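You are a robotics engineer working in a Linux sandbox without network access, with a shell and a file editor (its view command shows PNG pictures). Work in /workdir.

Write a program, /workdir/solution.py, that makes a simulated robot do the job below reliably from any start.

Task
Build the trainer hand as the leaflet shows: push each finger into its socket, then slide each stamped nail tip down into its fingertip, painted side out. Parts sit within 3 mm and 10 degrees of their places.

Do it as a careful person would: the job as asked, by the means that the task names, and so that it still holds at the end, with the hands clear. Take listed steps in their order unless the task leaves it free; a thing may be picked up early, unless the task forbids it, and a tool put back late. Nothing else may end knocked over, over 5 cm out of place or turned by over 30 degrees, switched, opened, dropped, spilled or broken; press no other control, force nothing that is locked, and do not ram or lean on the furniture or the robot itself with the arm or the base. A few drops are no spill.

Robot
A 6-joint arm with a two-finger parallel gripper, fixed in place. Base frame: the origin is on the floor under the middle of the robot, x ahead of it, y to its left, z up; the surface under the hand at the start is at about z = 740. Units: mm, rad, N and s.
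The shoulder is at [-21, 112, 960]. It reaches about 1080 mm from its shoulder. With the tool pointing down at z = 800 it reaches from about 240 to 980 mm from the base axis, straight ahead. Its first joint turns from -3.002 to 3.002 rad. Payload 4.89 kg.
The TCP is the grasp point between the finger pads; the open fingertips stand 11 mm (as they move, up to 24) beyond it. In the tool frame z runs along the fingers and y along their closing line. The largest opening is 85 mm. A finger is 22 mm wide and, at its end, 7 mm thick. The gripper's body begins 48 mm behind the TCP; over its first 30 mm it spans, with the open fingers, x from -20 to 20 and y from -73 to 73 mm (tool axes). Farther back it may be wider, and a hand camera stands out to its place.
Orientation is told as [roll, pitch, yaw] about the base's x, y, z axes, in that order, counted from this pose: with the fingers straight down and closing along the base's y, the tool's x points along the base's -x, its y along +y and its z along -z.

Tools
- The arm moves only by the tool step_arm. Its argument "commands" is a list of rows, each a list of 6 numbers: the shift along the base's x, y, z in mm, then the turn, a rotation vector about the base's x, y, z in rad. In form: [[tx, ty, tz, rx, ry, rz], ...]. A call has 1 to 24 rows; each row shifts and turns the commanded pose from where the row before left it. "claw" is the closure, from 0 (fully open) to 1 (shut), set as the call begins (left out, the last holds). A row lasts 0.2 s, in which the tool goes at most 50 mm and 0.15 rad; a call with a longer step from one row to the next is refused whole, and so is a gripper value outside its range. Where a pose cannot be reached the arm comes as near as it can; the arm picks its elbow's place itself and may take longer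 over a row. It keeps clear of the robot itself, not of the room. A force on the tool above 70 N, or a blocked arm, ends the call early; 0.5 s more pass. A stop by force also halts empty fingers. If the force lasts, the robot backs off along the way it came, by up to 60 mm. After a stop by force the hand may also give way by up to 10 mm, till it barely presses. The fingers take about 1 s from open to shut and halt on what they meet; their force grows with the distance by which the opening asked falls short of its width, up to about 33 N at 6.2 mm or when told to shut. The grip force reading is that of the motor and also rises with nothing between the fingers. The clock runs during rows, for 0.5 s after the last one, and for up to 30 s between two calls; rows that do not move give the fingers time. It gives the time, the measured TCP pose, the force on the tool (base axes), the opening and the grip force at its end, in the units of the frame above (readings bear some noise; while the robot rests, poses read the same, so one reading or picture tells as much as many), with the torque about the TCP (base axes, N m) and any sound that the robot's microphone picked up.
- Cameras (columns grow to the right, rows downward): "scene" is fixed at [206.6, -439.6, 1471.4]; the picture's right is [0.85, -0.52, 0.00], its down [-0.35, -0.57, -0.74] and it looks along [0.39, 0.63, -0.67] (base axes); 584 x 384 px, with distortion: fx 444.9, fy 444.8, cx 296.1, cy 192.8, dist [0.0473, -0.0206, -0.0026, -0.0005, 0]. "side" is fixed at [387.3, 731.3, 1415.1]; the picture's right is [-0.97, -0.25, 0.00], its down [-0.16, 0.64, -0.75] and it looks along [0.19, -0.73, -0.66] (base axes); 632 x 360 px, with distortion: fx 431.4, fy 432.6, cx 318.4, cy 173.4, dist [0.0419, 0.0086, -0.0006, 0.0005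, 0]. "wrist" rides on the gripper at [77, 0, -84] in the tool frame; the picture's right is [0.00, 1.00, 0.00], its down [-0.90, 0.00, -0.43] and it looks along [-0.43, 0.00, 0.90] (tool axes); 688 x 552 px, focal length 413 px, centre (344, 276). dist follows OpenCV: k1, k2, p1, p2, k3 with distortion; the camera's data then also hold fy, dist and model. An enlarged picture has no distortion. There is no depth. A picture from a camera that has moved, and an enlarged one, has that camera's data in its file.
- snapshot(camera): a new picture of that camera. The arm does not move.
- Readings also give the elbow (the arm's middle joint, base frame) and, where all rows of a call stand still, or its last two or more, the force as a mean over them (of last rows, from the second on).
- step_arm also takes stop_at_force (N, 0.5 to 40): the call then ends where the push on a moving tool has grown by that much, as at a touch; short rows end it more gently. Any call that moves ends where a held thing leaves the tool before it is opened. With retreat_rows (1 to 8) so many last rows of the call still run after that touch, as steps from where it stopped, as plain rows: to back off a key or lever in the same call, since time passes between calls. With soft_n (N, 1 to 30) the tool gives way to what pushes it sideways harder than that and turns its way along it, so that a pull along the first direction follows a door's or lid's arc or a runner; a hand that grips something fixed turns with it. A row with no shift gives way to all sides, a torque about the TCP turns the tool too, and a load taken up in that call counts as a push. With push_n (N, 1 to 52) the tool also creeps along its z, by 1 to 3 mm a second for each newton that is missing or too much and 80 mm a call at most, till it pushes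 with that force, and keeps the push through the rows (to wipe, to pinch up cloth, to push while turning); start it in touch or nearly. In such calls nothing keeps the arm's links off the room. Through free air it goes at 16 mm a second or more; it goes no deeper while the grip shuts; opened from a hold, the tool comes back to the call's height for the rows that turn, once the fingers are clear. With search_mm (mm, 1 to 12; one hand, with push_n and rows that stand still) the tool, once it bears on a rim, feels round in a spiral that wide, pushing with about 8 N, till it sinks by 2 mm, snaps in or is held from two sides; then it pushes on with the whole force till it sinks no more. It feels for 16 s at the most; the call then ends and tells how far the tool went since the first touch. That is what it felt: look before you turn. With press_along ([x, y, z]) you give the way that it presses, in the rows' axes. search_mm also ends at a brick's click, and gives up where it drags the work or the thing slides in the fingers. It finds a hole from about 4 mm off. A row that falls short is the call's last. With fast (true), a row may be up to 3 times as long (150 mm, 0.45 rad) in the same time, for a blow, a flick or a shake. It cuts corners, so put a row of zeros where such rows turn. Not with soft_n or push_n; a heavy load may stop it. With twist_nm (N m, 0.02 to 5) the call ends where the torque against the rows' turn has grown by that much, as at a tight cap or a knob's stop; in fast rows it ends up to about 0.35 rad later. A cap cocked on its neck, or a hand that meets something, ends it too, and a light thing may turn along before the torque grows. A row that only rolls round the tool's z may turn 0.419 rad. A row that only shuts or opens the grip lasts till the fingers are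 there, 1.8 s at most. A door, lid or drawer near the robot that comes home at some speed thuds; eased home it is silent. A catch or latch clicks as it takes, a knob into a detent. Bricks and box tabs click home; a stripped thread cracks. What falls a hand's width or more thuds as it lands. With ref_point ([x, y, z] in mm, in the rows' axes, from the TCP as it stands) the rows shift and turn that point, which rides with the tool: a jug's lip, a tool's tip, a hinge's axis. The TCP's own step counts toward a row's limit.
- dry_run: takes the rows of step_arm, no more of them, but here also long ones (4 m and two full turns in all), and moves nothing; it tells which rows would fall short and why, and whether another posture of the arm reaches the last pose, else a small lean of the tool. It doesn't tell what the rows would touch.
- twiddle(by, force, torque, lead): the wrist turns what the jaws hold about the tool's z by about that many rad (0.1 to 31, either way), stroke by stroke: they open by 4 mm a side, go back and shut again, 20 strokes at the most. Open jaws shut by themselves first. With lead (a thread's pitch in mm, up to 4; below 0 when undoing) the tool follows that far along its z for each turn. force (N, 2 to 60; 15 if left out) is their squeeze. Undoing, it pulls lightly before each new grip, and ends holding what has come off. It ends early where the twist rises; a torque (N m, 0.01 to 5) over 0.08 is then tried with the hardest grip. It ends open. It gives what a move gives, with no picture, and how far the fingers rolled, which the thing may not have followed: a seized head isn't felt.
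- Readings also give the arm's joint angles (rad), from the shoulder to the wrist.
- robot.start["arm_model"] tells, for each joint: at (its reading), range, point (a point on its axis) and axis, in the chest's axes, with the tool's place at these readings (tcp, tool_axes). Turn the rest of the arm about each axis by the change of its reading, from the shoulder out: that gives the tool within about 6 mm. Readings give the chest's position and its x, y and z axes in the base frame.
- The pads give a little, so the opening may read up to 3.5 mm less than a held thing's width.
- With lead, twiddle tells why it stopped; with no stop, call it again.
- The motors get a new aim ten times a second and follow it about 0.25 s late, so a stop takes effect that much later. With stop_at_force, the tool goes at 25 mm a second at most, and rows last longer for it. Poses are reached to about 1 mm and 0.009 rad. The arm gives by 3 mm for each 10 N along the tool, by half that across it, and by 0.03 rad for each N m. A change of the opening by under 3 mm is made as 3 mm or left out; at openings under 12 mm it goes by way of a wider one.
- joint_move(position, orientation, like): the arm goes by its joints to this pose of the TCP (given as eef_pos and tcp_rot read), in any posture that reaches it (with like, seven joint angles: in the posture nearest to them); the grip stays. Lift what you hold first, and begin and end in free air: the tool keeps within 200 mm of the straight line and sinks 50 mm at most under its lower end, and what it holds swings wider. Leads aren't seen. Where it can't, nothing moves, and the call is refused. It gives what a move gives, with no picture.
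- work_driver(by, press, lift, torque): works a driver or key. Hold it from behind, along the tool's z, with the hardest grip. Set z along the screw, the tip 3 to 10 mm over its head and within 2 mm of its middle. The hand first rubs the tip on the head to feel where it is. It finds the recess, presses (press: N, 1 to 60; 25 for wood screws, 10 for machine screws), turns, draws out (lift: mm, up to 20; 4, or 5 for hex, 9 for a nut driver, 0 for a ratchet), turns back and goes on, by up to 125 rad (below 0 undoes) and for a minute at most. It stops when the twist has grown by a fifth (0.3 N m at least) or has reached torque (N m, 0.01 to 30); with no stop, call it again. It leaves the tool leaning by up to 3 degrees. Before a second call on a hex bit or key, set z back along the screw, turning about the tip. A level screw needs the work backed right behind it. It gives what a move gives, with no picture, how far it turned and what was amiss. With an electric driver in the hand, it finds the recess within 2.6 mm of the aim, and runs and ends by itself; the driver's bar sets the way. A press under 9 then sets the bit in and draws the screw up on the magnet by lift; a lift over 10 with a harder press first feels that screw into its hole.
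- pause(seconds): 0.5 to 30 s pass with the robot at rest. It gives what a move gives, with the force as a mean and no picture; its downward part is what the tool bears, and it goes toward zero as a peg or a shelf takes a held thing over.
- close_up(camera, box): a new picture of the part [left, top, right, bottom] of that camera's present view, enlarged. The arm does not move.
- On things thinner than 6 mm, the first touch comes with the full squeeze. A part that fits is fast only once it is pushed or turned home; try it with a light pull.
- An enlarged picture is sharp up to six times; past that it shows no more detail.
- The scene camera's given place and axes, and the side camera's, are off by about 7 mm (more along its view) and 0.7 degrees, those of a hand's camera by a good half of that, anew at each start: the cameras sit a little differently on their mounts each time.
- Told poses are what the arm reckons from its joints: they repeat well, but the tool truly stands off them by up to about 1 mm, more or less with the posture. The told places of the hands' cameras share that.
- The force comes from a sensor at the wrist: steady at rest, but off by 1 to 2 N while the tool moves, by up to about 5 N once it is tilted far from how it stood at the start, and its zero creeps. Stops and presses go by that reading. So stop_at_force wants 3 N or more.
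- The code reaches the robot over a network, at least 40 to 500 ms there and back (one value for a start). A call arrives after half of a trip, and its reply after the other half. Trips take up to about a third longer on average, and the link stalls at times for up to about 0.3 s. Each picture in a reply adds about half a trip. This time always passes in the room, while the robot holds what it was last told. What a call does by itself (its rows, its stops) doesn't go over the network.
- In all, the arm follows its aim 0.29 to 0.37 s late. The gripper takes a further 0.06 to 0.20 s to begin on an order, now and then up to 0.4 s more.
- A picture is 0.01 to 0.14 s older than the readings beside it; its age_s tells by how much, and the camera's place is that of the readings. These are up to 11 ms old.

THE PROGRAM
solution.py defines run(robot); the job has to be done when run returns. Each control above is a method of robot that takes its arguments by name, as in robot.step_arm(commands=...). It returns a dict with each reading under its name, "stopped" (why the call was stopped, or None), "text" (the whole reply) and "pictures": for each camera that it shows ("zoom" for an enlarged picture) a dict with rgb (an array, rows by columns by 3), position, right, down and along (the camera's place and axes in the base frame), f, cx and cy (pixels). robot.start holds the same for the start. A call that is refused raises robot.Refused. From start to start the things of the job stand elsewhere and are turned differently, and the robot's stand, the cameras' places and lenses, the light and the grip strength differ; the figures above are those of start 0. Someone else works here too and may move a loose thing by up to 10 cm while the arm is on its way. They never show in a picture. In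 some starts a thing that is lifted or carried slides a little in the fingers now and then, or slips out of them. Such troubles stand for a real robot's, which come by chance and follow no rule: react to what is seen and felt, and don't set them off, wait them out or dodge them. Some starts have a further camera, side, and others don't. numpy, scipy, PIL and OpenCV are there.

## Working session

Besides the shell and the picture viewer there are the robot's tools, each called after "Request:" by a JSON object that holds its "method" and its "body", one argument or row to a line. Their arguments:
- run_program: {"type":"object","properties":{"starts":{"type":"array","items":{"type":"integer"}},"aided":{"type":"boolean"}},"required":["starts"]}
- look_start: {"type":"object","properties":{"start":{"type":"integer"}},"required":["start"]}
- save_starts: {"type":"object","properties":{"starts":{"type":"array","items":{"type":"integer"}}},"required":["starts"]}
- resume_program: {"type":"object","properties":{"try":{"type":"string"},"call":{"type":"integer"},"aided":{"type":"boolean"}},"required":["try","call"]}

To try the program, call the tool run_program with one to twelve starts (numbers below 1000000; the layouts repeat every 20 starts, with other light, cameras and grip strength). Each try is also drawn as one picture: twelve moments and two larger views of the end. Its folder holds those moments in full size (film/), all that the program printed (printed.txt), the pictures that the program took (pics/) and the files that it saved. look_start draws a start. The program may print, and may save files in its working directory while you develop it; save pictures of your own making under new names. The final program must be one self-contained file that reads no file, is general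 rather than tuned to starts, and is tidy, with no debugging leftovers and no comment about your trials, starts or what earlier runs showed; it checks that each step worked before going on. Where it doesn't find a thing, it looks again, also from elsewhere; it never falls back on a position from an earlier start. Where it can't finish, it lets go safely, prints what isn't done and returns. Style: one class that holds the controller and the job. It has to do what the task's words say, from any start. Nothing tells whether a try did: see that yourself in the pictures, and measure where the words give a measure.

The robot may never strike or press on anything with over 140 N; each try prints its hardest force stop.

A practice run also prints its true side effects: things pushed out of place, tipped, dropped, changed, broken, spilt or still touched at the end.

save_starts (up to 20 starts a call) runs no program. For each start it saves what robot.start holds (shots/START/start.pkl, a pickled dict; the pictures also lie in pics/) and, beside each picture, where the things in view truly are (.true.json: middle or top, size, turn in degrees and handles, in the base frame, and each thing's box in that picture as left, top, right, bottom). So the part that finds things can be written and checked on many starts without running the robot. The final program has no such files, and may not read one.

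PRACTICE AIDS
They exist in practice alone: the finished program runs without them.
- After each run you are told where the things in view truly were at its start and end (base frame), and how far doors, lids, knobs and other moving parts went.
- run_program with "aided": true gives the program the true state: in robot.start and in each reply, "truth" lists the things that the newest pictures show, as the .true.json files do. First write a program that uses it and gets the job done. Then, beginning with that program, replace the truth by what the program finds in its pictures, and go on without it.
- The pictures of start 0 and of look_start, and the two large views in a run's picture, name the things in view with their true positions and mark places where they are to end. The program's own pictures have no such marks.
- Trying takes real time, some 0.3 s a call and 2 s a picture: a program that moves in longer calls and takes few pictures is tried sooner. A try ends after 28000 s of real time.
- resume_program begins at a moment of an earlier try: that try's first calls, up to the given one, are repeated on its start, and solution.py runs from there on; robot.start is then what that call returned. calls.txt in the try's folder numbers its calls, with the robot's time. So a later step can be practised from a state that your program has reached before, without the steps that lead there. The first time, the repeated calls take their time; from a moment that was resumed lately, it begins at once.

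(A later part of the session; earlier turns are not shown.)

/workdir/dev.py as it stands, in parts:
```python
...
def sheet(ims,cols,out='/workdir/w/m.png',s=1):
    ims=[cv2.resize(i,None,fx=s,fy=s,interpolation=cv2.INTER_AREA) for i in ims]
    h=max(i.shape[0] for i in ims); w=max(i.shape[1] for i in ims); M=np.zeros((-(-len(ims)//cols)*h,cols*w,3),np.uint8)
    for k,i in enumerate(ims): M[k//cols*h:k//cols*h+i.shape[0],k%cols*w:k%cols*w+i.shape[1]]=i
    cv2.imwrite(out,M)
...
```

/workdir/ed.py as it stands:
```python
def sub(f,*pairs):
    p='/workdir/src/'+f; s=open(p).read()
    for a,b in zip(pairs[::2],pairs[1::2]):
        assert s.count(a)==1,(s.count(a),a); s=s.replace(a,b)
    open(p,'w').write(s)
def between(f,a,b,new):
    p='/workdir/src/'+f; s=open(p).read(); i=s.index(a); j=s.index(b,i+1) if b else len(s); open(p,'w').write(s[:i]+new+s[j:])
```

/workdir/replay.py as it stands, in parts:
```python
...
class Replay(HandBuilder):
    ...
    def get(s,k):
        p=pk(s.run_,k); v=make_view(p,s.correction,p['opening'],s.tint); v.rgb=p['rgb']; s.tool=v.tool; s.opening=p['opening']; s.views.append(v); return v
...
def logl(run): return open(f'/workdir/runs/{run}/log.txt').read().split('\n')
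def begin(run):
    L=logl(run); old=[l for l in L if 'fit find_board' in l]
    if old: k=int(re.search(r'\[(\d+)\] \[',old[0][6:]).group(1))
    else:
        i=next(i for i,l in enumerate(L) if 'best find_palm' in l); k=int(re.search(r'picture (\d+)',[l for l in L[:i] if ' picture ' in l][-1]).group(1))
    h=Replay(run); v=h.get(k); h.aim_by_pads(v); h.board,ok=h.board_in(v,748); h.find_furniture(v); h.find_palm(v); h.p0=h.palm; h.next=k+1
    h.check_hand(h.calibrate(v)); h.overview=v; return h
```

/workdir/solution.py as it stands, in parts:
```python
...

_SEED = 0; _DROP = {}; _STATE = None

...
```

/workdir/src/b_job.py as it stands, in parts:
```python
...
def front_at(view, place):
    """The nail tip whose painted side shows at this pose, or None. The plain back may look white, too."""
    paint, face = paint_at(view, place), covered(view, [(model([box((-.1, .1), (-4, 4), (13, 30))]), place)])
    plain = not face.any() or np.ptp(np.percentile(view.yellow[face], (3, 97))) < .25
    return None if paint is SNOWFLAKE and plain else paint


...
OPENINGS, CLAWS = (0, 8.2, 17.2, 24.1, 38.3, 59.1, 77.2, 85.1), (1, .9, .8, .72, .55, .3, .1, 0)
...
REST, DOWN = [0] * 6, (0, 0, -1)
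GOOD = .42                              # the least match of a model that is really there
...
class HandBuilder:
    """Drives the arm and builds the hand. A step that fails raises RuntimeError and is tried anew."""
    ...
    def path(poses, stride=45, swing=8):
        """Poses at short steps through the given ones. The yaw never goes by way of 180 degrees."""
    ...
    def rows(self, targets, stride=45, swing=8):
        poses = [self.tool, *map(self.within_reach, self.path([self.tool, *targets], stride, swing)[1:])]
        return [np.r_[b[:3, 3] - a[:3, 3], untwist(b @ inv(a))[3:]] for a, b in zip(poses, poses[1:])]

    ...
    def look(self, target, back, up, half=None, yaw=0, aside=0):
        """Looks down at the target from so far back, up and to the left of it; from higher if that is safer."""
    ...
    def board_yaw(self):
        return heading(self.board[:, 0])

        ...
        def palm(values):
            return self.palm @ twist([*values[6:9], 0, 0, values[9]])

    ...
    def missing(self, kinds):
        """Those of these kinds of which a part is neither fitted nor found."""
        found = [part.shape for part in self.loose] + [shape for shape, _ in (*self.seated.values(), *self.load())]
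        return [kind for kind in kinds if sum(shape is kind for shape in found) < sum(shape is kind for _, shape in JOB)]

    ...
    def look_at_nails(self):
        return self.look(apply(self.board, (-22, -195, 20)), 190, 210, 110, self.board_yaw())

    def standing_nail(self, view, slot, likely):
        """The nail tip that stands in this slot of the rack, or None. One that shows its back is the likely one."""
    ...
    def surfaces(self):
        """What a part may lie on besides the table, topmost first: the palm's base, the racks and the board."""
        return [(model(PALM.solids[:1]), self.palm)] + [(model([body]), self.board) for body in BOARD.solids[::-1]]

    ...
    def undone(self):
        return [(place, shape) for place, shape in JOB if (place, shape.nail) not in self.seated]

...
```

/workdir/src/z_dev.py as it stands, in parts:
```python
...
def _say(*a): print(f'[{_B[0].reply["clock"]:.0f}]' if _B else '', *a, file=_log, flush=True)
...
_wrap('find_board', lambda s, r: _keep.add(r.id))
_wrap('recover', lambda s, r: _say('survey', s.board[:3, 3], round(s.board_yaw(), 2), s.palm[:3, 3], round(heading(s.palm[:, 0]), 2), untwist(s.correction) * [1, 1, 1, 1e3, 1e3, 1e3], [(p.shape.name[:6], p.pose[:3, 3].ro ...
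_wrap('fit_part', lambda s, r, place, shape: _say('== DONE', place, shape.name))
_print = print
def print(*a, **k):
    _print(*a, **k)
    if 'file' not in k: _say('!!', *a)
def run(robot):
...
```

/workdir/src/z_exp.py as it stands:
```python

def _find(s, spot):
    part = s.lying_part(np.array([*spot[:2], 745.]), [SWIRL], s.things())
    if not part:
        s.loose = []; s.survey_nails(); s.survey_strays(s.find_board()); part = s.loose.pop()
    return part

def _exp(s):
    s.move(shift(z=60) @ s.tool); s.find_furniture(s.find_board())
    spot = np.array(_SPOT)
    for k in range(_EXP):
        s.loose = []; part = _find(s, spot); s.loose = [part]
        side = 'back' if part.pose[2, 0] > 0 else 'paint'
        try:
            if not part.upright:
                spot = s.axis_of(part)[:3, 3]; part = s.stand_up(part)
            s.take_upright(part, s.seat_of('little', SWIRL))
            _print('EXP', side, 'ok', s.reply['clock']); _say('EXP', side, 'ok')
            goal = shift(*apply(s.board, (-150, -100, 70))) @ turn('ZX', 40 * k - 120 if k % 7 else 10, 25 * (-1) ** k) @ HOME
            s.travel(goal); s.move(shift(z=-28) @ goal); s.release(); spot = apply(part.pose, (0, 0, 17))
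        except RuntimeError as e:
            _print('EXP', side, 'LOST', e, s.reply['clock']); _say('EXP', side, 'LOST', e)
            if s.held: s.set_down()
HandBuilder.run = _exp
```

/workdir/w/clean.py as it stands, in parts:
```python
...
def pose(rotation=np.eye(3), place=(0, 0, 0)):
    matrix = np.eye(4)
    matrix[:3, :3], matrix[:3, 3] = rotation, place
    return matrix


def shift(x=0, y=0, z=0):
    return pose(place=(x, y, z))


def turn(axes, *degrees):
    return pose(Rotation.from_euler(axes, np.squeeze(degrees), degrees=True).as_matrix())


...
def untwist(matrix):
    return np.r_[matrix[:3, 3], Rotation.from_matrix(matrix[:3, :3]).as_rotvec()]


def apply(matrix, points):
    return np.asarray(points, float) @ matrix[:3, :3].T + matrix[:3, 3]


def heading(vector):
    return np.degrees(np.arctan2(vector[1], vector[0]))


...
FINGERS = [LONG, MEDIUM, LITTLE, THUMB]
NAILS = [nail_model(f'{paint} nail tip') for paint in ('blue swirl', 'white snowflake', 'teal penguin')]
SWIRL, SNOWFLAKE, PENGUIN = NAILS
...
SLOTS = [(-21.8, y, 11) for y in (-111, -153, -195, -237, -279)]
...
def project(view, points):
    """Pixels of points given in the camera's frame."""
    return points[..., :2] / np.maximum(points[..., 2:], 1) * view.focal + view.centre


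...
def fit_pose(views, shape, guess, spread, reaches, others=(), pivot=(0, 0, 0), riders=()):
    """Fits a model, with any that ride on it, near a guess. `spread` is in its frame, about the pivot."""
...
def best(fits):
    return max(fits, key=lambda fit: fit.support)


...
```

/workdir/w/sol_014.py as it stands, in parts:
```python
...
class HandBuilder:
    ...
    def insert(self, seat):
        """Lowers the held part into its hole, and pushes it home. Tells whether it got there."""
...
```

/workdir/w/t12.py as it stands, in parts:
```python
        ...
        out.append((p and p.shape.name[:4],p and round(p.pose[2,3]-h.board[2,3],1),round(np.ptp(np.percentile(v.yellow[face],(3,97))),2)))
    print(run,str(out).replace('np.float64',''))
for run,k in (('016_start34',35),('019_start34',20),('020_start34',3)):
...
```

```bash
cd /workdir && cat > w/e32.py <<'EOF'
import sys; sys.path.insert(0,'/workdir')
from ed import *
between('b_job.py','    def survey_nails(self):','    def surfaces(self):','''    def jammed_nail(self, views, slot, likely):
        """The nail tip that is caught askew in the mouth of this slot, or None."""
        mouth, things = self.board @ shift(*slot), self.things()
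        found = best(fit_pose(views, SWIRL, mouth @ turn('XY', *lean) @ shift(z=-3), (1, 1.5, 2, .08, .08, .1), (5, 2, 1), things)
                     for lean in product(range(-36, 37, 12), repeat=2))
        found = fit_pose(views, SWIRL, found.pose, (.5, .5, .5, .03, .03, .05), (2, 1), things)
        paint = front_at(views[0], found.pose)
        if found.match < GOOD + .13:
            return None
        return Record(shape=paint or likely, pose=found.pose @ turn('z', 0 if paint else 180), upright=True)

    def survey_nails(self):
        views = [self.look_at_nails()]
        parts = [self.standing_nail(views[0], slot, None) for slot in SLOTS]
        self.loose += filter(None, parts)
        if self.missing(NAILS):
            views.append(self.look(apply(self.board, (-22, -195, 20)), -40, 240, 110, self.board_yaw()))
        for slot in [slot for slot, part in zip(SLOTS, parts) if not part]:
            for likely in self.missing(NAILS)[:1]:
                self.loose += filter(None, [self.standing_nail(views[0], slot, likely) or self.jammed_nail(views, slot, likely)])

''')
EOF
python w/e32.py && cat > src/z_drop.py <<'EOF'

_rng = np.random.default_rng(); _dropped = set(); _plan = {}
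_step0 = HandBuilder.step
def _step(s, rows, **o):
    part = s.held
    if part and 'claw' not in o:
        if not hasattr(part, 'fate'):
            key = s.undone()[0][0], part.shape.nail
            part.fate = None
            if key not in _dropped and len(_dropped) < _MOST and _rng.random() < (_PN if part.shape.nail else _PF):
                part.fate = _rng.choice([0, 1, 2, 3], p=[.4, .4, .1, .1]); part.key = key
        if part.fate is not None:
            part.fate -= 1
            if part.fate < 0:
                _dropped.add(part.key); part.fate = None
                moving = max(1, len(rows) - 2); k = int(_rng.integers(0, moving)) if moving > 1 else 1
                _step0(s, rows[:k], **o)
                s.held = None; at = (s.tool @ part.grip)[:3, 3]
                _step0(s, rows[k:k + 2] + [REST], claw=float(np.interp(s.opening + 9, OPENINGS, CLAWS)))
                _step0(s, [REST], claw=1.)
                _say('!! DROP', part.shape.name, apply(inv(s.board), at)); _print('DROP', part.shape.name[:6], apply(inv(s.board), at).round())
                raise RuntimeError('slip')
    return _step0(s, rows, **o)
HandBuilder.step = _step
EOF
cat > build.py <<'EOF'
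import sys
s=open('/workdir/src/a_geo.py').read()+open('/workdir/src/b_job.py').read()
open('/workdir/w/clean.py','w').write(s)
if 'final' not in sys.argv:
    s+='\n_SEED = 0; _MOST = 9; _STATE = None\n'
    for a in sys.argv[1:]:
        if '=' in a: s+='_'+a+'\n'
        else:
            import replay; h=replay.begin(a); s+='_STATE = '+repr([x.tolist() for x in (h.correction,h.board,h.palm)])+'\n'
    s+=open('/workdir/src/z_dev.py').read()
    if any(a.startswith('EXP=') for a in sys.argv): s+=open('/workdir/src/z_exp.py').read()
    if any(a.startswith('PN=') for a in sys.argv): s+=open('/workdir/src/z_drop.py').read()
open('/workdir/solution.py','w').write(s); compile(s,'solution.py','exec')
EOF
python - <<'EOF'
import sys; sys.path.insert(0,'/workdir')
from ed import *
sub('z_dev.py',"[(p.shape.name[:6], p.pose[:3, 3].round().tolist(), round(heading(p.pose[:, 0 if p.upright else 2]))) for p in s.loose]))","[(p.shape.name[:6], apply(inv(s.board) @ p.pose, (0, 0, p.shape.waist)).round().tolist(), round(heading(p.pose[:, 2])), round(np.degrees(np.arcsin(p.pose[2, 2]))), round(p.pose[2, 0], 1).item()) for p in s.loose if p.pose[2, 2] < .99], 'missing', [k.name[:6] for k in s.missing(FINGERS + NAILS)]))",
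"round(s.board_yaw(), 2), s.palm[:3, 3], round(heading(s.palm[:, 0]), 2), untwist(s.correction) * [1, 1, 1, 1e3, 1e3, 1e3], ","round(s.board_yaw(), 1), s.palm[:3, 3], round(heading(s.palm[:, 0]), 1), ")
sub('z_dev.py',"    _print(*a, **k)\n","    if 'file' in k or a[0] != _last[0]: _print(*a, **k)\n    if 'file' not in k: _last[0] = a[0]\n","_print = print\n","_print = print; _last = ['']\n")
EOF
python build.py PN=.6 PF=.25 MOST=4
```

```text
(no output)
```

Request:
{"method": "run_program", "body": {
  "starts": [37,42,44,45,46,47,48,49]
}}

```text
start 37: the program ran to its end; ended at 590 s after 304 calls; force stops 0; side effects: none; picture: runs/025_start37/film.png
truly, at the start (base frame, mm): trainer long finger middle [575.0, 314.0, 798.0], turned -76.0 degrees; trainer thumb middle [617.0, 336.0, 758.0], turned -137.0 degrees; trainer medium finger middle [575.0, 230.0, 791.0], turned -112.0 degrees; trainer little finger middle [575.0, 188.0, 784.0], turned -82.0 degrees; trainer medium finger middle [575.0, 146.0, 791.0], turned -65.0 degrees; blue swirl nail tip middle [573.0, -81.0, 765.0], turned -90.0 degrees; white snowflake nail tip middle [573.0, -123.0, 765.0], turned -90.0 degrees; blue swirl nail tip middle [573.0, -165.0, 765.0], turned -90.0 degrees; teal penguin nail tip middle [573.0, -207.0, 765.0], turned -90.0 degrees; blue swirl nail tip middle [573.0, -249.0, 765.0], turned -90.0 degrees; trainer palm middle [595.0, 31.0, 798.0], turned -90.0 degrees; blue parts board middle [595.0, 30.0, 752.0], turned -90.0 degrees; trainer hand leaflet middle [888.0, 5.0, 873.0], turned -83.0 degrees
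truly, at the end (base frame, mm): trainer long finger middle [595.0, 37.0, 882.0], turned -90.0 degrees; trainer thumb middle [595.0, 94.0, 829.0], turned -90.0 degrees; trainer medium finger middle [595.0, 12.0, 875.0], turned -90.0 degrees; trainer little finger middle [595.0, -14.0, 868.0], turned -90.0 degrees; trainer medium finger middle [595.0, 63.0, 875.0], turned -90.0 degrees; blue swirl nail tip middle [590.0, 63.0, 920.0], turned -90.0 degrees; white snowflake nail tip middle [590.0, 12.0, 920.0], turned -89.0 degrees; blue swirl nail tip middle [590.0, 37.0, 934.0], turned -90.0 degrees; teal penguin nail tip middle [590.0, 94.0, 862.0], turned -93.0 degrees; blue swirl nail tip middle [589.0, -14.0, 906.0], turned -91.0 degrees; trainer palm middle [595.0, 31.0, 798.0], turned -90.0 degrees; blue parts board middle [595.0, 30.0, 752.0], turned -90.0 degrees
DROP medium [  1.  34. 123.]
Setback: slip
DROP blue s [ -23. -111.   35.]
DROP teal p [ -6.  64. 212.]
DROP white  [ -6. -18. 181.]
clock 589.7 real 872 cpu 47 pictures 61

start 42: the program ran to its end; ended at 1016 s after 462 calls; force stops 0; side effects: none; picture: runs/025_start42/film.png
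truly, at the start (base frame, mm): trainer long finger middle [575.0, 414.0, 798.0], turned -76.0 degrees; trainer thumb middle [519.0, 344.0, 758.0], turned -134.0 degrees; trainer medium finger middle [575.0, 330.0, 791.0], turned -112.0 degrees; trainer little finger middle [575.0, 288.0, 784.0], turned -82.0 degrees; trainer medium finger middle [575.0, 246.0, 791.0], turned -65.0 degrees; blue swirl nail tip middle [573.0, 19.0, 765.0], turned -90.0 degrees; white snowflake nail tip middle [573.0, -23.0, 765.0], turned -90.0 degrees; blue swirl nail tip middle [573.0, -65.0, 765.0], turned -90.0 degrees; teal penguin nail tip middle [573.0, -107.0, 765.0], turned -90.0 degrees; blue swirl nail tip middle [573.0, -149.0, 765.0], turned -90.0 degrees; trainer palm middle [595.0, 131.0, 798.0], turned -90.0 degrees; blue parts board middle [595.0, 130.0, 752.0], turned -90.0 degrees
truly, at the end (base frame, mm): trainer long finger middle [595.0, 138.0, 882.0], turned -90.0 degrees; trainer thumb middle [595.0, 194.0, 829.0], turned -90.0 degrees; trainer medium finger middle [595.0, 112.0, 875.0], turned -90.0 degrees; trainer little finger middle [595.0, 87.0, 868.0], turned -90.0 degrees; trainer medium finger middle [595.0, 163.0, 875.0], turned -90.0 degrees; blue swirl nail tip middle [590.0, 163.0, 920.0], turned -90.0 degrees; white snowflake nail tip middle [590.0, 112.0, 920.0], turned -90.0 degrees; blue swirl nail tip middle [590.0, 138.0, 934.0], turned -90.0 degrees; teal penguin nail tip middle [605.0, -90.0, 750.0], turned 116.0 degrees; blue swirl nail tip middle [560.0, -149.0, 759.0], turned -100.0 degrees; trainer palm middle [595.0, 131.0, 798.0], turned -90.0 degrees; blue parts board middle [595.0, 130.0, 752.0], turned -90.0 degrees; trainer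 hand leaflet middle [863.0, 81.0, 873.0], turned -102.0 degrees
DROP long f [ -3.  47. 195.]
Setback: slip
DROP teal p [ -23. -237.  123.]
Setback: the teal penguin nail tip is no longer where it was
Setback: there is no room to take the teal penguin nail tip
Setback: the teal penguin nail tip is no longer where it was
Setback: the blue swirl nail tip slipped out of the jaws
Setback: the blue swirl nail tip is no longer where it was
Not done: the teal penguin nail tip (thumb)
Not done: the blue swirl nail tip (little)
clock 1015.4 real 1357 cpu 81 pictures 117

start 44: the program ran to its end; ended at 953 s after 469 calls; force stops 0; side effects: none; picture: runs/025_start44/film.png
truly, at the start (base frame, mm): trainer long finger middle [575.0, 314.0, 798.0], turned -76.0 degrees; trainer thumb middle [515.0, 190.0, 758.0], turned 28.0 degrees; trainer medium finger middle [575.0, 230.0, 791.0], turned -112.0 degrees; trainer little finger middle [575.0, 188.0, 784.0], turned -82.0 degrees; trainer medium finger middle [575.0, 146.0, 791.0], turned -65.0 degrees; blue swirl nail tip middle [573.0, -81.0, 765.0], turned -90.0 degrees; white snowflake nail tip middle [573.0, -123.0, 765.0], turned -90.0 degrees; blue swirl nail tip middle [573.0, -165.0, 765.0], turned -90.0 degrees; teal penguin nail tip middle [573.0, -207.0, 765.0], turned -90.0 degrees; blue swirl nail tip middle [573.0, -249.0, 765.0], turned -90.0 degrees; trainer palm middle [595.0, 31.0, 798.0], turned -90.0 degrees; blue parts board middle [595.0, 30.0, 752.0], turned -90.0 degrees; trainer hand leaflet middle [897.0, -23.0, 873.0], turned -96.0 degrees
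truly, at the end (base frame, mm): trainer long finger middle [595.0, 38.0, 882.0], turned -90.0 degrees; trainer thumb middle [595.0, 94.0, 829.0], turned -90.0 degrees; trainer medium finger middle [595.0, 12.0, 875.0], turned -90.0 degrees; trainer little finger middle [595.0, -13.0, 868.0], turned -90.0 degrees; trainer medium finger middle [595.0, 64.0, 875.0], turned -90.0 degrees; blue swirl nail tip middle [589.0, 39.0, 934.0], turned -91.0 degrees; white snowflake nail tip middle [590.0, 12.0, 920.0], turned -90.0 degrees; blue swirl nail tip middle [589.0, 64.0, 920.0], turned -90.0 degrees; teal penguin nail tip middle [590.0, 94.0, 862.0], turned -92.0 degrees; blue swirl nail tip middle [590.0, -13.0, 906.0], turned -90.0 degrees; trainer palm middle [595.0, 31.0, 798.0], turned -90.0 degrees; blue parts board middle [595.0, 30.0, 752.0], turned -90.0 degrees
DROP thumb [-95. 186.  55.]
Setback: slip
DROP medium [-20. 199.  36.]
DROP blue s [ -23. -112.  211.]
DROP teal p [ -4.  63. 123.]
Setback: the teal penguin nail tip is no longer where it was
Setback: something is in the way
clock 952.5 real 1295 cpu 78 pictures 103

start 45: the program ran to its end; ended at 706 s after 350 calls; force stops 0; side effects: none; picture: runs/025_start45/film.png
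truly, at the start (base frame, mm): trainer long finger middle [625.0, 364.0, 798.0], turned -76.0 degrees; trainer thumb middle [714.0, 306.0, 758.0], turned 136.0 degrees; trainer medium finger middle [625.0, 280.0, 791.0], turned -112.0 degrees; trainer little finger middle [625.0, 238.0, 784.0], turned -82.0 degrees; trainer medium finger middle [625.0, 196.0, 791.0], turned -65.0 degrees; blue swirl nail tip middle [623.0, -31.0, 765.0], turned -90.0 degrees; white snowflake nail tip middle [623.0, -73.0, 765.0], turned -90.0 degrees; blue swirl nail tip middle [623.0, -115.0, 765.0], turned -90.0 degrees; teal penguin nail tip middle [623.0, -157.0, 765.0], turned -90.0 degrees; blue swirl nail tip middle [623.0, -199.0, 765.0], turned -90.0 degrees; trainer palm middle [645.0, 81.0, 798.0], turned -90.0 degrees; blue parts board middle [645.0, 80.0, 752.0], turned -90.0 degrees
truly, at the end (base frame, mm): trainer long finger middle [645.0, 88.0, 882.0], turned -90.0 degrees; trainer thumb middle [678.0, 169.0, 758.0], turned -88.0 degrees; trainer medium finger middle [645.0, 63.0, 875.0], turned -91.0 degrees; trainer little finger middle [646.0, 37.0, 868.0], turned -90.0 degrees; trainer medium finger middle [646.0, 114.0, 875.0], turned -90.0 degrees; blue swirl nail tip middle [640.0, 113.0, 920.0], turned -92.0 degrees; white snowflake nail tip middle [640.0, 63.0, 920.0], turned -91.0 degrees; blue swirl nail tip middle [640.0, 88.0, 934.0], turned -89.0 degrees; teal penguin nail tip middle [623.0, -157.0, 765.0], turned -90.0 degrees; blue swirl nail tip middle [640.0, 36.0, 906.0], turned -90.0 degrees; trainer palm middle [645.0, 81.0, 798.0], turned -90.0 degrees; blue parts board middle [645.0, 80.0, 752.0], turned -90.0 degrees; trainer hand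 leaflet middle [929.0, 170.0, 873.0], turned -79.0 degrees
DROP thumb [ -0.  96. 176.]
Setback: slip
Setback: there is no room to take the thumb
DROP blue s [ -4.  33. 181.]
Setback: slip
Not done: the thumb (thumb)
Not done: the teal penguin nail tip (thumb)
clock 706.0 real 987 cpu 84 pictures 92

start 46: the program ran to its end; ended at 894 s after 465 calls; force stops 0; side effects: none; picture: runs/025_start46/film.png
truly, at the start (base frame, mm): trainer long finger middle [725.0, 364.0, 798.0], turned -76.0 degrees; trainer thumb middle [685.0, 344.0, 758.0], turned -31.0 degrees; trainer medium finger middle [725.0, 280.0, 791.0], turned -112.0 degrees; trainer little finger middle [725.0, 238.0, 784.0], turned -82.0 degrees; trainer medium finger middle [725.0, 196.0, 791.0], turned -65.0 degrees; blue swirl nail tip middle [723.0, -31.0, 765.0], turned -90.0 degrees; white snowflake nail tip middle [723.0, -73.0, 765.0], turned -90.0 degrees; blue swirl nail tip middle [723.0, -115.0, 765.0], turned -90.0 degrees; teal penguin nail tip middle [723.0, -157.0, 765.0], turned -90.0 degrees; blue swirl nail tip middle [723.0, -199.0, 765.0], turned -90.0 degrees; trainer palm middle [745.0, 81.0, 798.0], turned -90.0 degrees; blue parts board middle [745.0, 80.0, 752.0], turned -90.0 degrees
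truly, at the end (base frame, mm): trainer long finger middle [745.0, 88.0, 882.0], turned -90.0 degrees; trainer thumb middle [745.0, 144.0, 829.0], turned -90.0 degrees; trainer medium finger middle [745.0, 114.0, 875.0], turned -92.0 degrees; trainer little finger middle [745.0, 37.0, 868.0], turned -90.0 degrees; trainer medium finger middle [745.0, 62.0, 875.0], turned -90.0 degrees; blue swirl nail tip middle [739.0, 114.0, 920.0], turned -92.0 degrees; white snowflake nail tip middle [740.0, 62.0, 920.0], turned -90.0 degrees; blue swirl nail tip middle [740.0, 89.0, 934.0], turned -90.0 degrees; teal penguin nail tip middle [740.0, 145.0, 862.0], turned -90.0 degrees; blue swirl nail tip middle [740.0, 37.0, 906.0], turned -90.0 degrees; trainer palm middle [745.0, 81.0, 798.0], turned -90.0 degrees; blue parts board middle [745.0, 80.0, 752.0], turned -90.0 degrees; trainer hand leaflet middle [1012.0, 147.0, 873.0], turned -92.0 degrees
DROP medium [-10.  74. 135.]
Setback: slip
DROP thumb [-43. 290.  53.]
DROP long f [-19. 283.  36.]
DROP medium [ 82. -55.  46.]
Setback: the medium finger is no longer where it was
clock 893.5 real 1230 cpu 84 pictures 101

start 47: the program ran to its end; ended at 731 s after 378 calls; force stops 0; side effects: none; picture: runs/025_start47/film.png
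truly, at the start (base frame, mm): trainer long finger middle [725.0, 364.0, 798.0], turned -76.0 degrees; trainer thumb middle [815.0, 432.0, 750.0], turned 74.0 degrees; trainer medium finger middle [725.0, 280.0, 791.0], turned -112.0 degrees; trainer little finger middle [725.0, 238.0, 784.0], turned -82.0 degrees; trainer medium finger middle [725.0, 196.0, 791.0], turned -65.0 degrees; blue swirl nail tip middle [723.0, -31.0, 765.0], turned -90.0 degrees; white snowflake nail tip middle [723.0, -73.0, 765.0], turned -90.0 degrees; blue swirl nail tip middle [723.0, -115.0, 765.0], turned -90.0 degrees; teal penguin nail tip middle [723.0, -157.0, 765.0], turned -90.0 degrees; blue swirl nail tip middle [723.0, -199.0, 765.0], turned -90.0 degrees; trainer palm middle [745.0, 81.0, 798.0], turned -90.0 degrees; blue parts board middle [745.0, 80.0, 752.0], turned -90.0 degrees
truly, at the end (base frame, mm): trainer long finger middle [746.0, 87.0, 882.0], turned -90.0 degrees; trainer thumb middle [747.0, 144.0, 829.0], turned -90.0 degrees; trainer medium finger middle [746.0, 113.0, 875.0], turned -91.0 degrees; trainer little finger middle [746.0, 36.0, 868.0], turned -91.0 degrees; trainer medium finger middle [746.0, 62.0, 875.0], turned -90.0 degrees; blue swirl nail tip middle [740.0, 113.0, 920.0], turned -90.0 degrees; white snowflake nail tip middle [740.0, 62.0, 920.0], turned -90.0 degrees; blue swirl nail tip middle [740.0, 87.0, 934.0], turned -90.0 degrees; teal penguin nail tip middle [741.0, 144.0, 862.0], turned -90.0 degrees; blue swirl nail tip middle [740.0, 36.0, 906.0], turned -91.0 degrees; trainer palm middle [746.0, 81.0, 798.0], turned -90.0 degrees; blue parts board middle [745.0, 80.0, 752.0], turned -90.0 degrees
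DROP medium [-10.  75. 135.]
Setback: slip
DROP thumb [100. 343.  46.]
DROP blue s [ -5.  33. 182.]
DROP blue s [ -5.   6. 195.]
clock 730.6 real 1041 cpu 56 pictures 78

start 48: the program ran to its end; ended at 1053 s after 549 calls; force stops 0; side effects: none; picture: runs/025_start48/film.png
truly, at the start (base frame, mm): trainer long finger middle [725.0, 264.0, 798.0], turned -76.0 degrees; trainer thumb middle [787.0, 259.0, 758.0], turned -61.0 degrees; trainer medium finger middle [725.0, 180.0, 791.0], turned -112.0 degrees; trainer little finger middle [725.0, 138.0, 784.0], turned -82.0 degrees; trainer medium finger middle [725.0, 96.0, 791.0], turned -65.0 degrees; blue swirl nail tip middle [723.0, -131.0, 765.0], turned -90.0 degrees; white snowflake nail tip middle [723.0, -173.0, 765.0], turned -90.0 degrees; blue swirl nail tip middle [723.0, -215.0, 765.0], turned -90.0 degrees; teal penguin nail tip middle [723.0, -257.0, 765.0], turned -90.0 degrees; blue swirl nail tip middle [723.0, -299.0, 765.0], turned -90.0 degrees; brass leg middle [545.0, 670.0, 782.0], turned 90.0 degrees; wrist cushion middle [609.0, 653.0, 759.0], turned -88.0 degrees; brass leg middle [545.0, 760.0, 782.0], turned 90.0 degrees
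truly, at the end (base frame, mm): trainer long finger middle [746.0, -12.0, 882.0], turned -90.0 degrees; trainer thumb middle [746.0, 44.0, 829.0], turned -90.0 degrees; trainer medium finger middle [745.0, -38.0, 875.0], turned -90.0 degrees; trainer little finger middle [745.0, -63.0, 868.0], turned -90.0 degrees; trainer medium finger middle [745.0, 13.0, 875.0], turned -90.0 degrees; blue swirl nail tip middle [740.0, 13.0, 920.0], turned -90.0 degrees; white snowflake nail tip middle [746.0, -186.0, 756.0], turned 112.0 degrees; blue swirl nail tip middle [759.0, -166.0, 750.0], turned -107.0 degrees; teal penguin nail tip middle [740.0, 44.0, 862.0], turned -91.0 degrees; blue swirl nail tip middle [741.0, -12.0, 934.0], turned -91.0 degrees; trainer palm middle [745.0, -19.0, 798.0], turned -90.0 degrees; blue parts board middle [745.0, -20.0, 752.0], turned -90.0 degrees
Setback: the thumb slipped out of the jaws
Setback: the teal penguin nail tip slipped out of the jaws
DROP teal p [ -23. -236.   35.]
Setback: slip
DROP blue s [ -20. -154.  209.]
DROP white  [ -23. -153.  123.]
Setback: the white snowflake nail tip is no longer where it was
Setback: no white snowflake nail tip is to be seen
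Setback: the white snowflake nail tip is no longer where it was
Setback: no white snowflake nail tip is to be seen
Setback: there is no room to take the blue swirl nail tip
Setback: the blue swirl nail tip is no longer where it was
Not done: the white snowflake nail tip (ring)
Not done: the blue swirl nail tip (little)
clock 1053.1 real 1390 cpu 120 pictures 170

start 49: the program ran to its end; ended at 743 s after 395 calls; force stops 0; side effects: none; picture: runs/025_start49/film.png
truly, at the start (base frame, mm): trainer long finger middle [625.0, 264.0, 798.0], turned -76.0 degrees; trainer thumb middle [580.0, 194.0, 758.0], turned 171.0 degrees; trainer medium finger middle [625.0, 180.0, 791.0], turned -112.0 degrees; trainer little finger middle [625.0, 138.0, 784.0], turned -82.0 degrees; trainer medium finger middle [625.0, 96.0, 791.0], turned -65.0 degrees; blue swirl nail tip middle [623.0, -131.0, 765.0], turned -90.0 degrees; white snowflake nail tip middle [623.0, -173.0, 765.0], turned -90.0 degrees; blue swirl nail tip middle [623.0, -215.0, 765.0], turned -90.0 degrees; teal penguin nail tip middle [623.0, -257.0, 765.0], turned -90.0 degrees; blue swirl nail tip middle [623.0, -299.0, 765.0], turned -90.0 degrees; trainer palm middle [645.0, -19.0, 798.0], turned -90.0 degrees; blue parts board middle [645.0, -20.0, 752.0], turned -90.0 degrees
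truly, at the end (base frame, mm): trainer long finger middle [645.0, -12.0, 882.0], turned -90.0 degrees; trainer thumb middle [646.0, 44.0, 829.0], turned -90.0 degrees; trainer medium finger middle [646.0, -38.0, 875.0], turned -90.0 degrees; trainer little finger middle [645.0, -63.0, 868.0], turned -90.0 degrees; trainer medium finger middle [645.0, 14.0, 875.0], turned -90.0 degrees; blue swirl nail tip middle [640.0, 14.0, 920.0], turned -90.0 degrees; white snowflake nail tip middle [640.0, -38.0, 920.0], turned -90.0 degrees; blue swirl nail tip middle [640.0, -12.0, 934.0], turned -90.0 degrees; teal penguin nail tip middle [640.0, 44.0, 862.0], turned -91.0 degrees; blue swirl nail tip middle [643.0, -290.0, 758.0], turned -69.0 degrees; trainer palm middle [645.0, -19.0, 798.0], turned -90.0 degrees; blue parts board middle [645.0, -20.0, 752.0], turned -90.0 degrees
DROP thumb [-70. 183.  54.]
Setback: slip
DROP blue s [ -22. -111.   35.]
DROP teal p [ -23. -237.   35.]
DROP blue s [ -23. -279.  155.]
Setback: the blue swirl nail tip is no longer where it was
Not done: the blue swirl nail tip (little)
clock 743.2 real 1065 cpu 64 pictures 95
```

```bash
cd /workdir && for r in 42 48 49 44 46; do echo == $r; grep -h "!!\|survey \|lying\|grasped.*nail" runs/025_start$r/log.txt | grep -v "best lying" | grep -B3 "no longer\|no room\|in the way" | grep -v "^--" | awk '!/fit lying_part/' | cut -c1-250 | head -24; done
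```

```text
== 42
[577] !! DROP teal penguin nail tip [ -22.82 -236.95  123.29]
[577] !! Setback: slip
[593] survey [593.91 127.74 747.71] 0.0 [594.15 123.77 747.64] 0.1 [('teal p', [-31.0, -111.0, 21.0], 180, 50, -0.6)] missing []
[605] !! Setback: the teal penguin nail tip is no longer where it was
[622] survey [593.87 127.85 747.71] 0.1 [594.3  123.62 747.64] 0.1 [('teal p', [-31.0, -111.0, 21.0], -180, 50, -0.6)] missing []
[634] !! Setback: the teal penguin nail tip is no longer where it was
[659] survey [593.96 127.92 747.71] 0.1 [594.22 123.43 747.57] 0.1 [('teal p', [10.0, -219.0, 1.0], 26, 0, 1.0)] missing []
[659] !! Setback: there is no room to take the teal penguin nail tip
[676] survey [593.74 127.72 747.71] 0.1 [594.21 123.56 747.6 ] 0.1 [('teal p', [-31.0, -111.0, 21.0], 180, 50, -0.6)] missing []
[687] !! Setback: the teal penguin nail tip is no longer where it was
[705] survey [593.92 127.75 747.71] 0.0 [594.3  123.59 747.66] 0.1 [('teal p', [-32.0, -111.0, 22.0], -180, 50, -0.6)] missing []
[716] !! Setback: the teal penguin nail tip is no longer where it was
[839] grasped blue swirl nail tip 3.0 3.1 [-0.09 -0.01  0.37]
[840] !! Setback: the blue swirl nail tip slipped out of the jaws
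[857] survey [593.84 127.81 747.71] 0.0 [593.95 123.54 747.49] 0.1 [('blue s', [-31.0, -114.0, 21.0], -165, 48, -0.6), ('teal p', [-31.0, -152.0, 21.0], 177, 49, -0.7)] missing []
[869] !! Setback: the blue swirl nail tip is no longer where it was
[887] survey [593.76 128.07 747.71] 0.0 [594.02 123.71 747.55] 0.1 [('blue s', [-32.0, -153.0, 21.0], -179, 49, -0.7), ('teal p', [-31.0, -194.0, 21.0], 179, 49, -0.7)] missing []
[900] !! Setback: the blue swirl nail tip is no longer where it was
[918] survey [593.79 127.88 747.71] 0.0 [594.05 123.66 747.51] 0.0 [('blue s', [-31.0, -111.0, 21.0], -180, 50, -0.6), ('teal p', [-31.0, -152.0, 21.0], 177, 49, -0.7)] missing []
[930] !! Setback: the blue swirl nail tip is no longer where it was
[948] survey [593.76 128.16 747.71] 0.0 [594.08 123.47 747.64] 0.1 [('blue s', [-31.0, -111.0, 21.0], -180, 50, -0.6), ('teal p', [-32.0, -153.0, 21.0], 178, 49, -0.7)] missing []
[960] !! Setback: the blue swirl nail tip is no longer where it was
[978] survey [593.55 127.86 747.71] -0.0 [594.06 123.71 747.46] 0.1 [('blue s', [-31.0, -111.0, 21.0], 180, 50, -0.6), ('teal p', [-31.0, -155.0, 21.0], -168, 48, -0.7)] missing []
[990] !! Setback: the blue swirl nail tip is no longer where it was
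== 48
[596] !! DROP white snowflake nail tip [ -22.97 -153.45  122.71]
[596] !! Setback: slip
[610] survey [747.1  -19.63 747.97] 0.1 [747.16 -24.2  747.76] -0.1 [('blue s', [-32.0, -153.0, 21.0], -179, 49, -0.7), ('white ', [-32.0, -237.0, 21.0], -179, 49, -0.7)] missing []
[623] !! Setback: the white snowflake nail tip is no longer where it was
[694] survey [747.17 -19.86 747.97] 0.1 [747.18 -24.13 747.69] -0.1 [('blue s', [-32.0, -153.0, 21.0], 180, 49, -0.7)] missing ['white ']
[694] !! Setback: no white snowflake nail tip is to be seen
[707] survey [747.13 -19.54 747.97] 0.1 [747.12 -24.13 747.77] -0.1 [('blue s', [-32.0, -153.0, 21.0], 180, 49, -0.7), ('white ', [-32.0, -195.0, 21.0], 179, 49, -0.7)] missing []
[720] !! Setback: the white snowflake nail tip is no longer where it was
[735] survey [747.14 -19.36 747.97] 0.1 [747.03 -24.11 747.65] -0.1 [('blue s', [-32.0, -154.0, 21.0], -179, 49, -0.7), ('white ', [-32.0, -237.0, 21.0], -179, 49, -0.7)] missing []
[749] !! Setback: the white snowflake nail tip is no longer where it was
[887] survey [747.09 -19.71 747.97] 0.1 [747.15 -24.04 747.75] -0.1 [('blue s', [14.0, -145.0, 1.0], -17, 1, -1.0)] missing ['white ']
[887] !! Setback: there is no room to take the blue swirl nail tip
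[901] survey [747.17 -19.87 747.97] 0.1 [747.16 -24.12 747.7 ] -0.1 [('blue s', [-32.0, -153.0, 21.0], 180, 49, -0.7), ('white ', [-32.0, -237.0, 21.0], 180, 49, -0.7)] missing []
[914] !! Setback: the blue swirl nail tip is no longer where it was
[930] survey [746.93 -19.76 747.97] 0.1 [747.08 -24.32 747.67] -0.1 [('blue s', [-31.0, -153.0, 21.0], 180, 49, -0.7), ('white ', [-31.0, -234.0, 20.0], 166, 49, -0.6)] missing []
[943] !! Setback: the blue swirl nail tip is no longer where it was
[959] survey [747.13 -19.62 747.97] 0.1 [747.14 -24.33 747.71] -0.1 [('blue s', [-31.0, -153.0, 21.0], -179, 49, -0.7), ('white ', [-32.0, -195.0, 21.0], 180, 50, -0.6)] missing []
[971] !! Setback: the blue swirl nail tip is no longer where it was
[987] survey [747.04 -19.71 747.97] 0.1 [746.97 -24.21 747.75] -0.1 [('blue s', [-31.0, -153.0, 21.0], -180, 49, -0.7), ('white ', [-32.0, -195.0, 21.0], 179, 49, -0.6)] missing []
[999] !! Setback: the blue swirl nail tip is no longer where it was
[1015] survey [746.79 -19.59 747.97] 0.1 [747.14 -24.5  747.69] -0.1 [('blue s', [-31.0, -193.0, 21.0], 166, 48, -0.7), ('white ', [-31.0, -234.0, 21.0], 166, 48, -0.7)] missing []
[1028] !! Setback: the blue swirl nail tip is no longer where it was
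== 49
[589] !! DROP blue swirl nail tip [ -23.   -278.75  155.25]
[589] !! Setback: slip
[604] survey [645.36 -18.58 748.44] 0.1 [645.42 -23.6  748.63] -0.1 [('blue s', [-32.0, -155.0, 21.0], -168, 48, -0.6)] missing []
[615] !! Setback: the blue swirl nail tip is no longer where it was
[631] survey [645.25 -18.7  748.44] 0.1 [645.17 -23.72 748.67] -0.1 [('blue s', [-32.0, -152.0, 21.0], 179, 48, -0.7)] missing []
[642] !! Setback: the blue swirl nail tip is no longer where it was
[658] survey [645.25 -18.77 748.44] 0.1 [645.26 -23.79 748.54] -0.1 [('blue s', [-32.0, -114.0, 21.0], -165, 48, -0.6)] missing []
[668] !! Setback: the blue swirl nail tip is no longer where it was
[684] survey [645.42 -18.55 748.44] 0.1 [645.4  -23.68 748.6 ] -0.1 [('blue s', [-32.0, -155.0, 21.0], -165, 48, -0.6)] missing []
[695] !! Setback: the blue swirl nail tip is no longer where it was
[711] survey [645.35 -18.87 748.44] 0.1 [645.29 -23.86 748.57] -0.1 [('blue s', [-32.0, -114.0, 21.0], -166, 48, -0.6)] missing []
[721] !! Setback: the blue swirl nail tip is no longer where it was
== 44
[558] !! DROP teal penguin nail tip [ -4.39  62.9  123.06]
[558] !! Setback: slip
[573] survey [595.47  31.21 747.82] -0.1 [595.6   25.85 747.7 ] 0.2 [('blue s', [-31.0, -195.0, 21.0], -180, 48, -0.7), ('teal p', [-31.0, -235.0, 21.0], 166, 47, -0.7)] missing []
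[586] !! Setback: the teal penguin nail tip is no longer where it was
[602] survey [595.34  31.34 747.82] -0.0 [595.51  25.78 747.63] 0.2 [('blue s', [-31.0, -197.0, 21.0], -167, 48, -0.7), ('teal p', [-32.0, -235.0, 21.0], 166, 47, -0.7)] missing []
[615] !! Setback: the teal penguin nail tip is no longer where it was
[631] survey [595.43  31.51 747.82] -0.0 [595.56  25.72 747.66] 0.3 [('blue s', [-32.0, -195.0, 21.0], -179, 48, -0.7), ('teal p', [-32.0, -235.0, 21.0], 167, 48, -0.6)] missing []
[644] !! Setback: the teal penguin nail tip is no longer where it was
[661] survey [595.31  31.5  747.82] -0.0 [595.52  25.84 747.69] 0.2 [('blue s', [-31.0, -109.0, 21.0], 166, 47, -0.7), ('teal p', [-31.0, -195.0, 21.0], -179, 48, -0.7)] missing []
[673] !! Setback: the teal penguin nail tip is no longer where it was
[760]    fit take_lying teal penguin nail tip [87] [-0.14 -0.26  0.09] 0.78 25
[769] grasped teal penguin nail tip 12.9 13.0 [-0.21  0.24 -0.13]
[809] grasped teal penguin nail tip 3.3 3.1 [0.02 0.63 0.13]
[826] !! Setback: something is in the way
== 46
[529] picture 67 take_lying [592.85 316.48 794.03]
[529]    fit take_lying medium finger [67] [ 0.    0.01 -0.06] 0.03 -89
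[529] !! Setback: the medium finger is no longer where it was
```

```bash
cd /workdir && cat > w/t14.py <<'EOF'
import sys; sys.path.insert(0,'/workdir')
from replay import *
import dev
def pics(run,t0,t1):
    return [(int(m.group(2)),l) for l in logl(run) for m in [re.match(r'\[(\d+)\] picture (\d+)',l)] if m and t0<=int(m.group(1))<=t1]
def crop(v,p,mm,s=330):
    q=apply(inv(v.pose),p); u=project(v,q).astype(int); r=int(mm*v.focal/q[2]); im=cv2.copyMakeBorder(v.rgb[:,:,::-1],r,r,r,r,cv2.BORDER_CONSTANT)[max(0,u[1]):u[1]+2*r,max(0,u[0]):u[0]+2*r]
    return cv2.resize(im,(s,s),interpolation=cv2.INTER_CUBIC) if im.size else np.zeros((s,s,3),np.uint8)
if __name__=='__main__':
  ims=[]
  for run,t0,t1,p in [('025_start42',841,857,(560,-149,759)),('025_start48',597,610,(746,-186,756)),('025_start49',590,604,(643,-290,758))]:
    h=begin(run); ks=[k for k,l in pics(run,t0,t1)]; print(ks)
    views=[h.get(k) for k in ks[-2:]]; ims+=[crop(v,np.array(p,float),40) for v in views]
    for slot in SLOTS:
        mouth=h.board@shift(*slot); things=h.things()
        found = best(fit_pose(views, SWIRL, mouth @ turn('XY', *lean) @ shift(z=-3), (1, 1.5, 2, .08, .08, .1), (5, 2, 1), things) for lean in product(range(-36, 37, 12), repeat=2))
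        print(run,slot,round(found.match,2),[round(fit_pose([v],SWIRL,found.pose,(.1,.1,.1,0,0,0),(1,),things).match,2) for v in views],found.pose[:3,2])
  dev.sheet(ims,4)
EOF
python w/t14.py | sed 's/np.float64//g'
```

```text
[87, 88, 89, 90]
025_start42 (-21.8, -111, 11) 0.55 [(0.44), 0] [-0.64 -0.17  0.75]
025_start42 (-21.8, -153, 11) 0.58 [(0.49), 0] [-0.66 -0.    0.75]
025_start42 (-21.8, -195, 11) 0.69 [(0.5), 0] [-0.66  0.02  0.75]
025_start42 (-21.8, -237, 11) 0.56 [(0.5), 0] [-0.63  0.19  0.75]
025_start42 (-21.8, -279, 11) 0.4 [(0.42), 0] [-0.43  0.18  0.89]
[62, 63, 64, 65]
025_start48 (-21.8, -111, 11) 0.49 [(0.49), 0] [-0.64 -0.14  0.76]
025_start48 (-21.8, -153, 11) 0.61 [(0.48), 0] [-0.66 -0.02  0.75]
025_start48 (-21.8, -195, 11) 0.54 [(0.68), 0] [-0.65  0.01  0.76]
025_start48 (-21.8, -237, 11) 0.49 [(0.54), 0] [-0.63  0.16  0.76]
025_start48 (-21.8, -279, 11) 0.55 [(0.52), 0] [-0.64 -0.17  0.75]
[65, 66, 67, 68]
025_start49 (-21.8, -111, 11) 0.54 [(0.47), (0.26)] [-0.62 -0.29  0.72]
025_start49 (-21.8, -153, 11) 0.54 [(0.51), (0.23)] [-0.65 -0.15  0.74]
025_start49 (-21.8, -195, 11) 0.61 [(0.63), (0.37)] [-0.66  0.02  0.75]
025_start49 (-21.8, -237, 11) 0.66 [(0.55), (0.32)] [-0.66  0.15  0.73]
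025_start49 (-21.8, -279, 11) 0.71 [(0.57), (0.39)] [-0.65 -0.    0.76]
```

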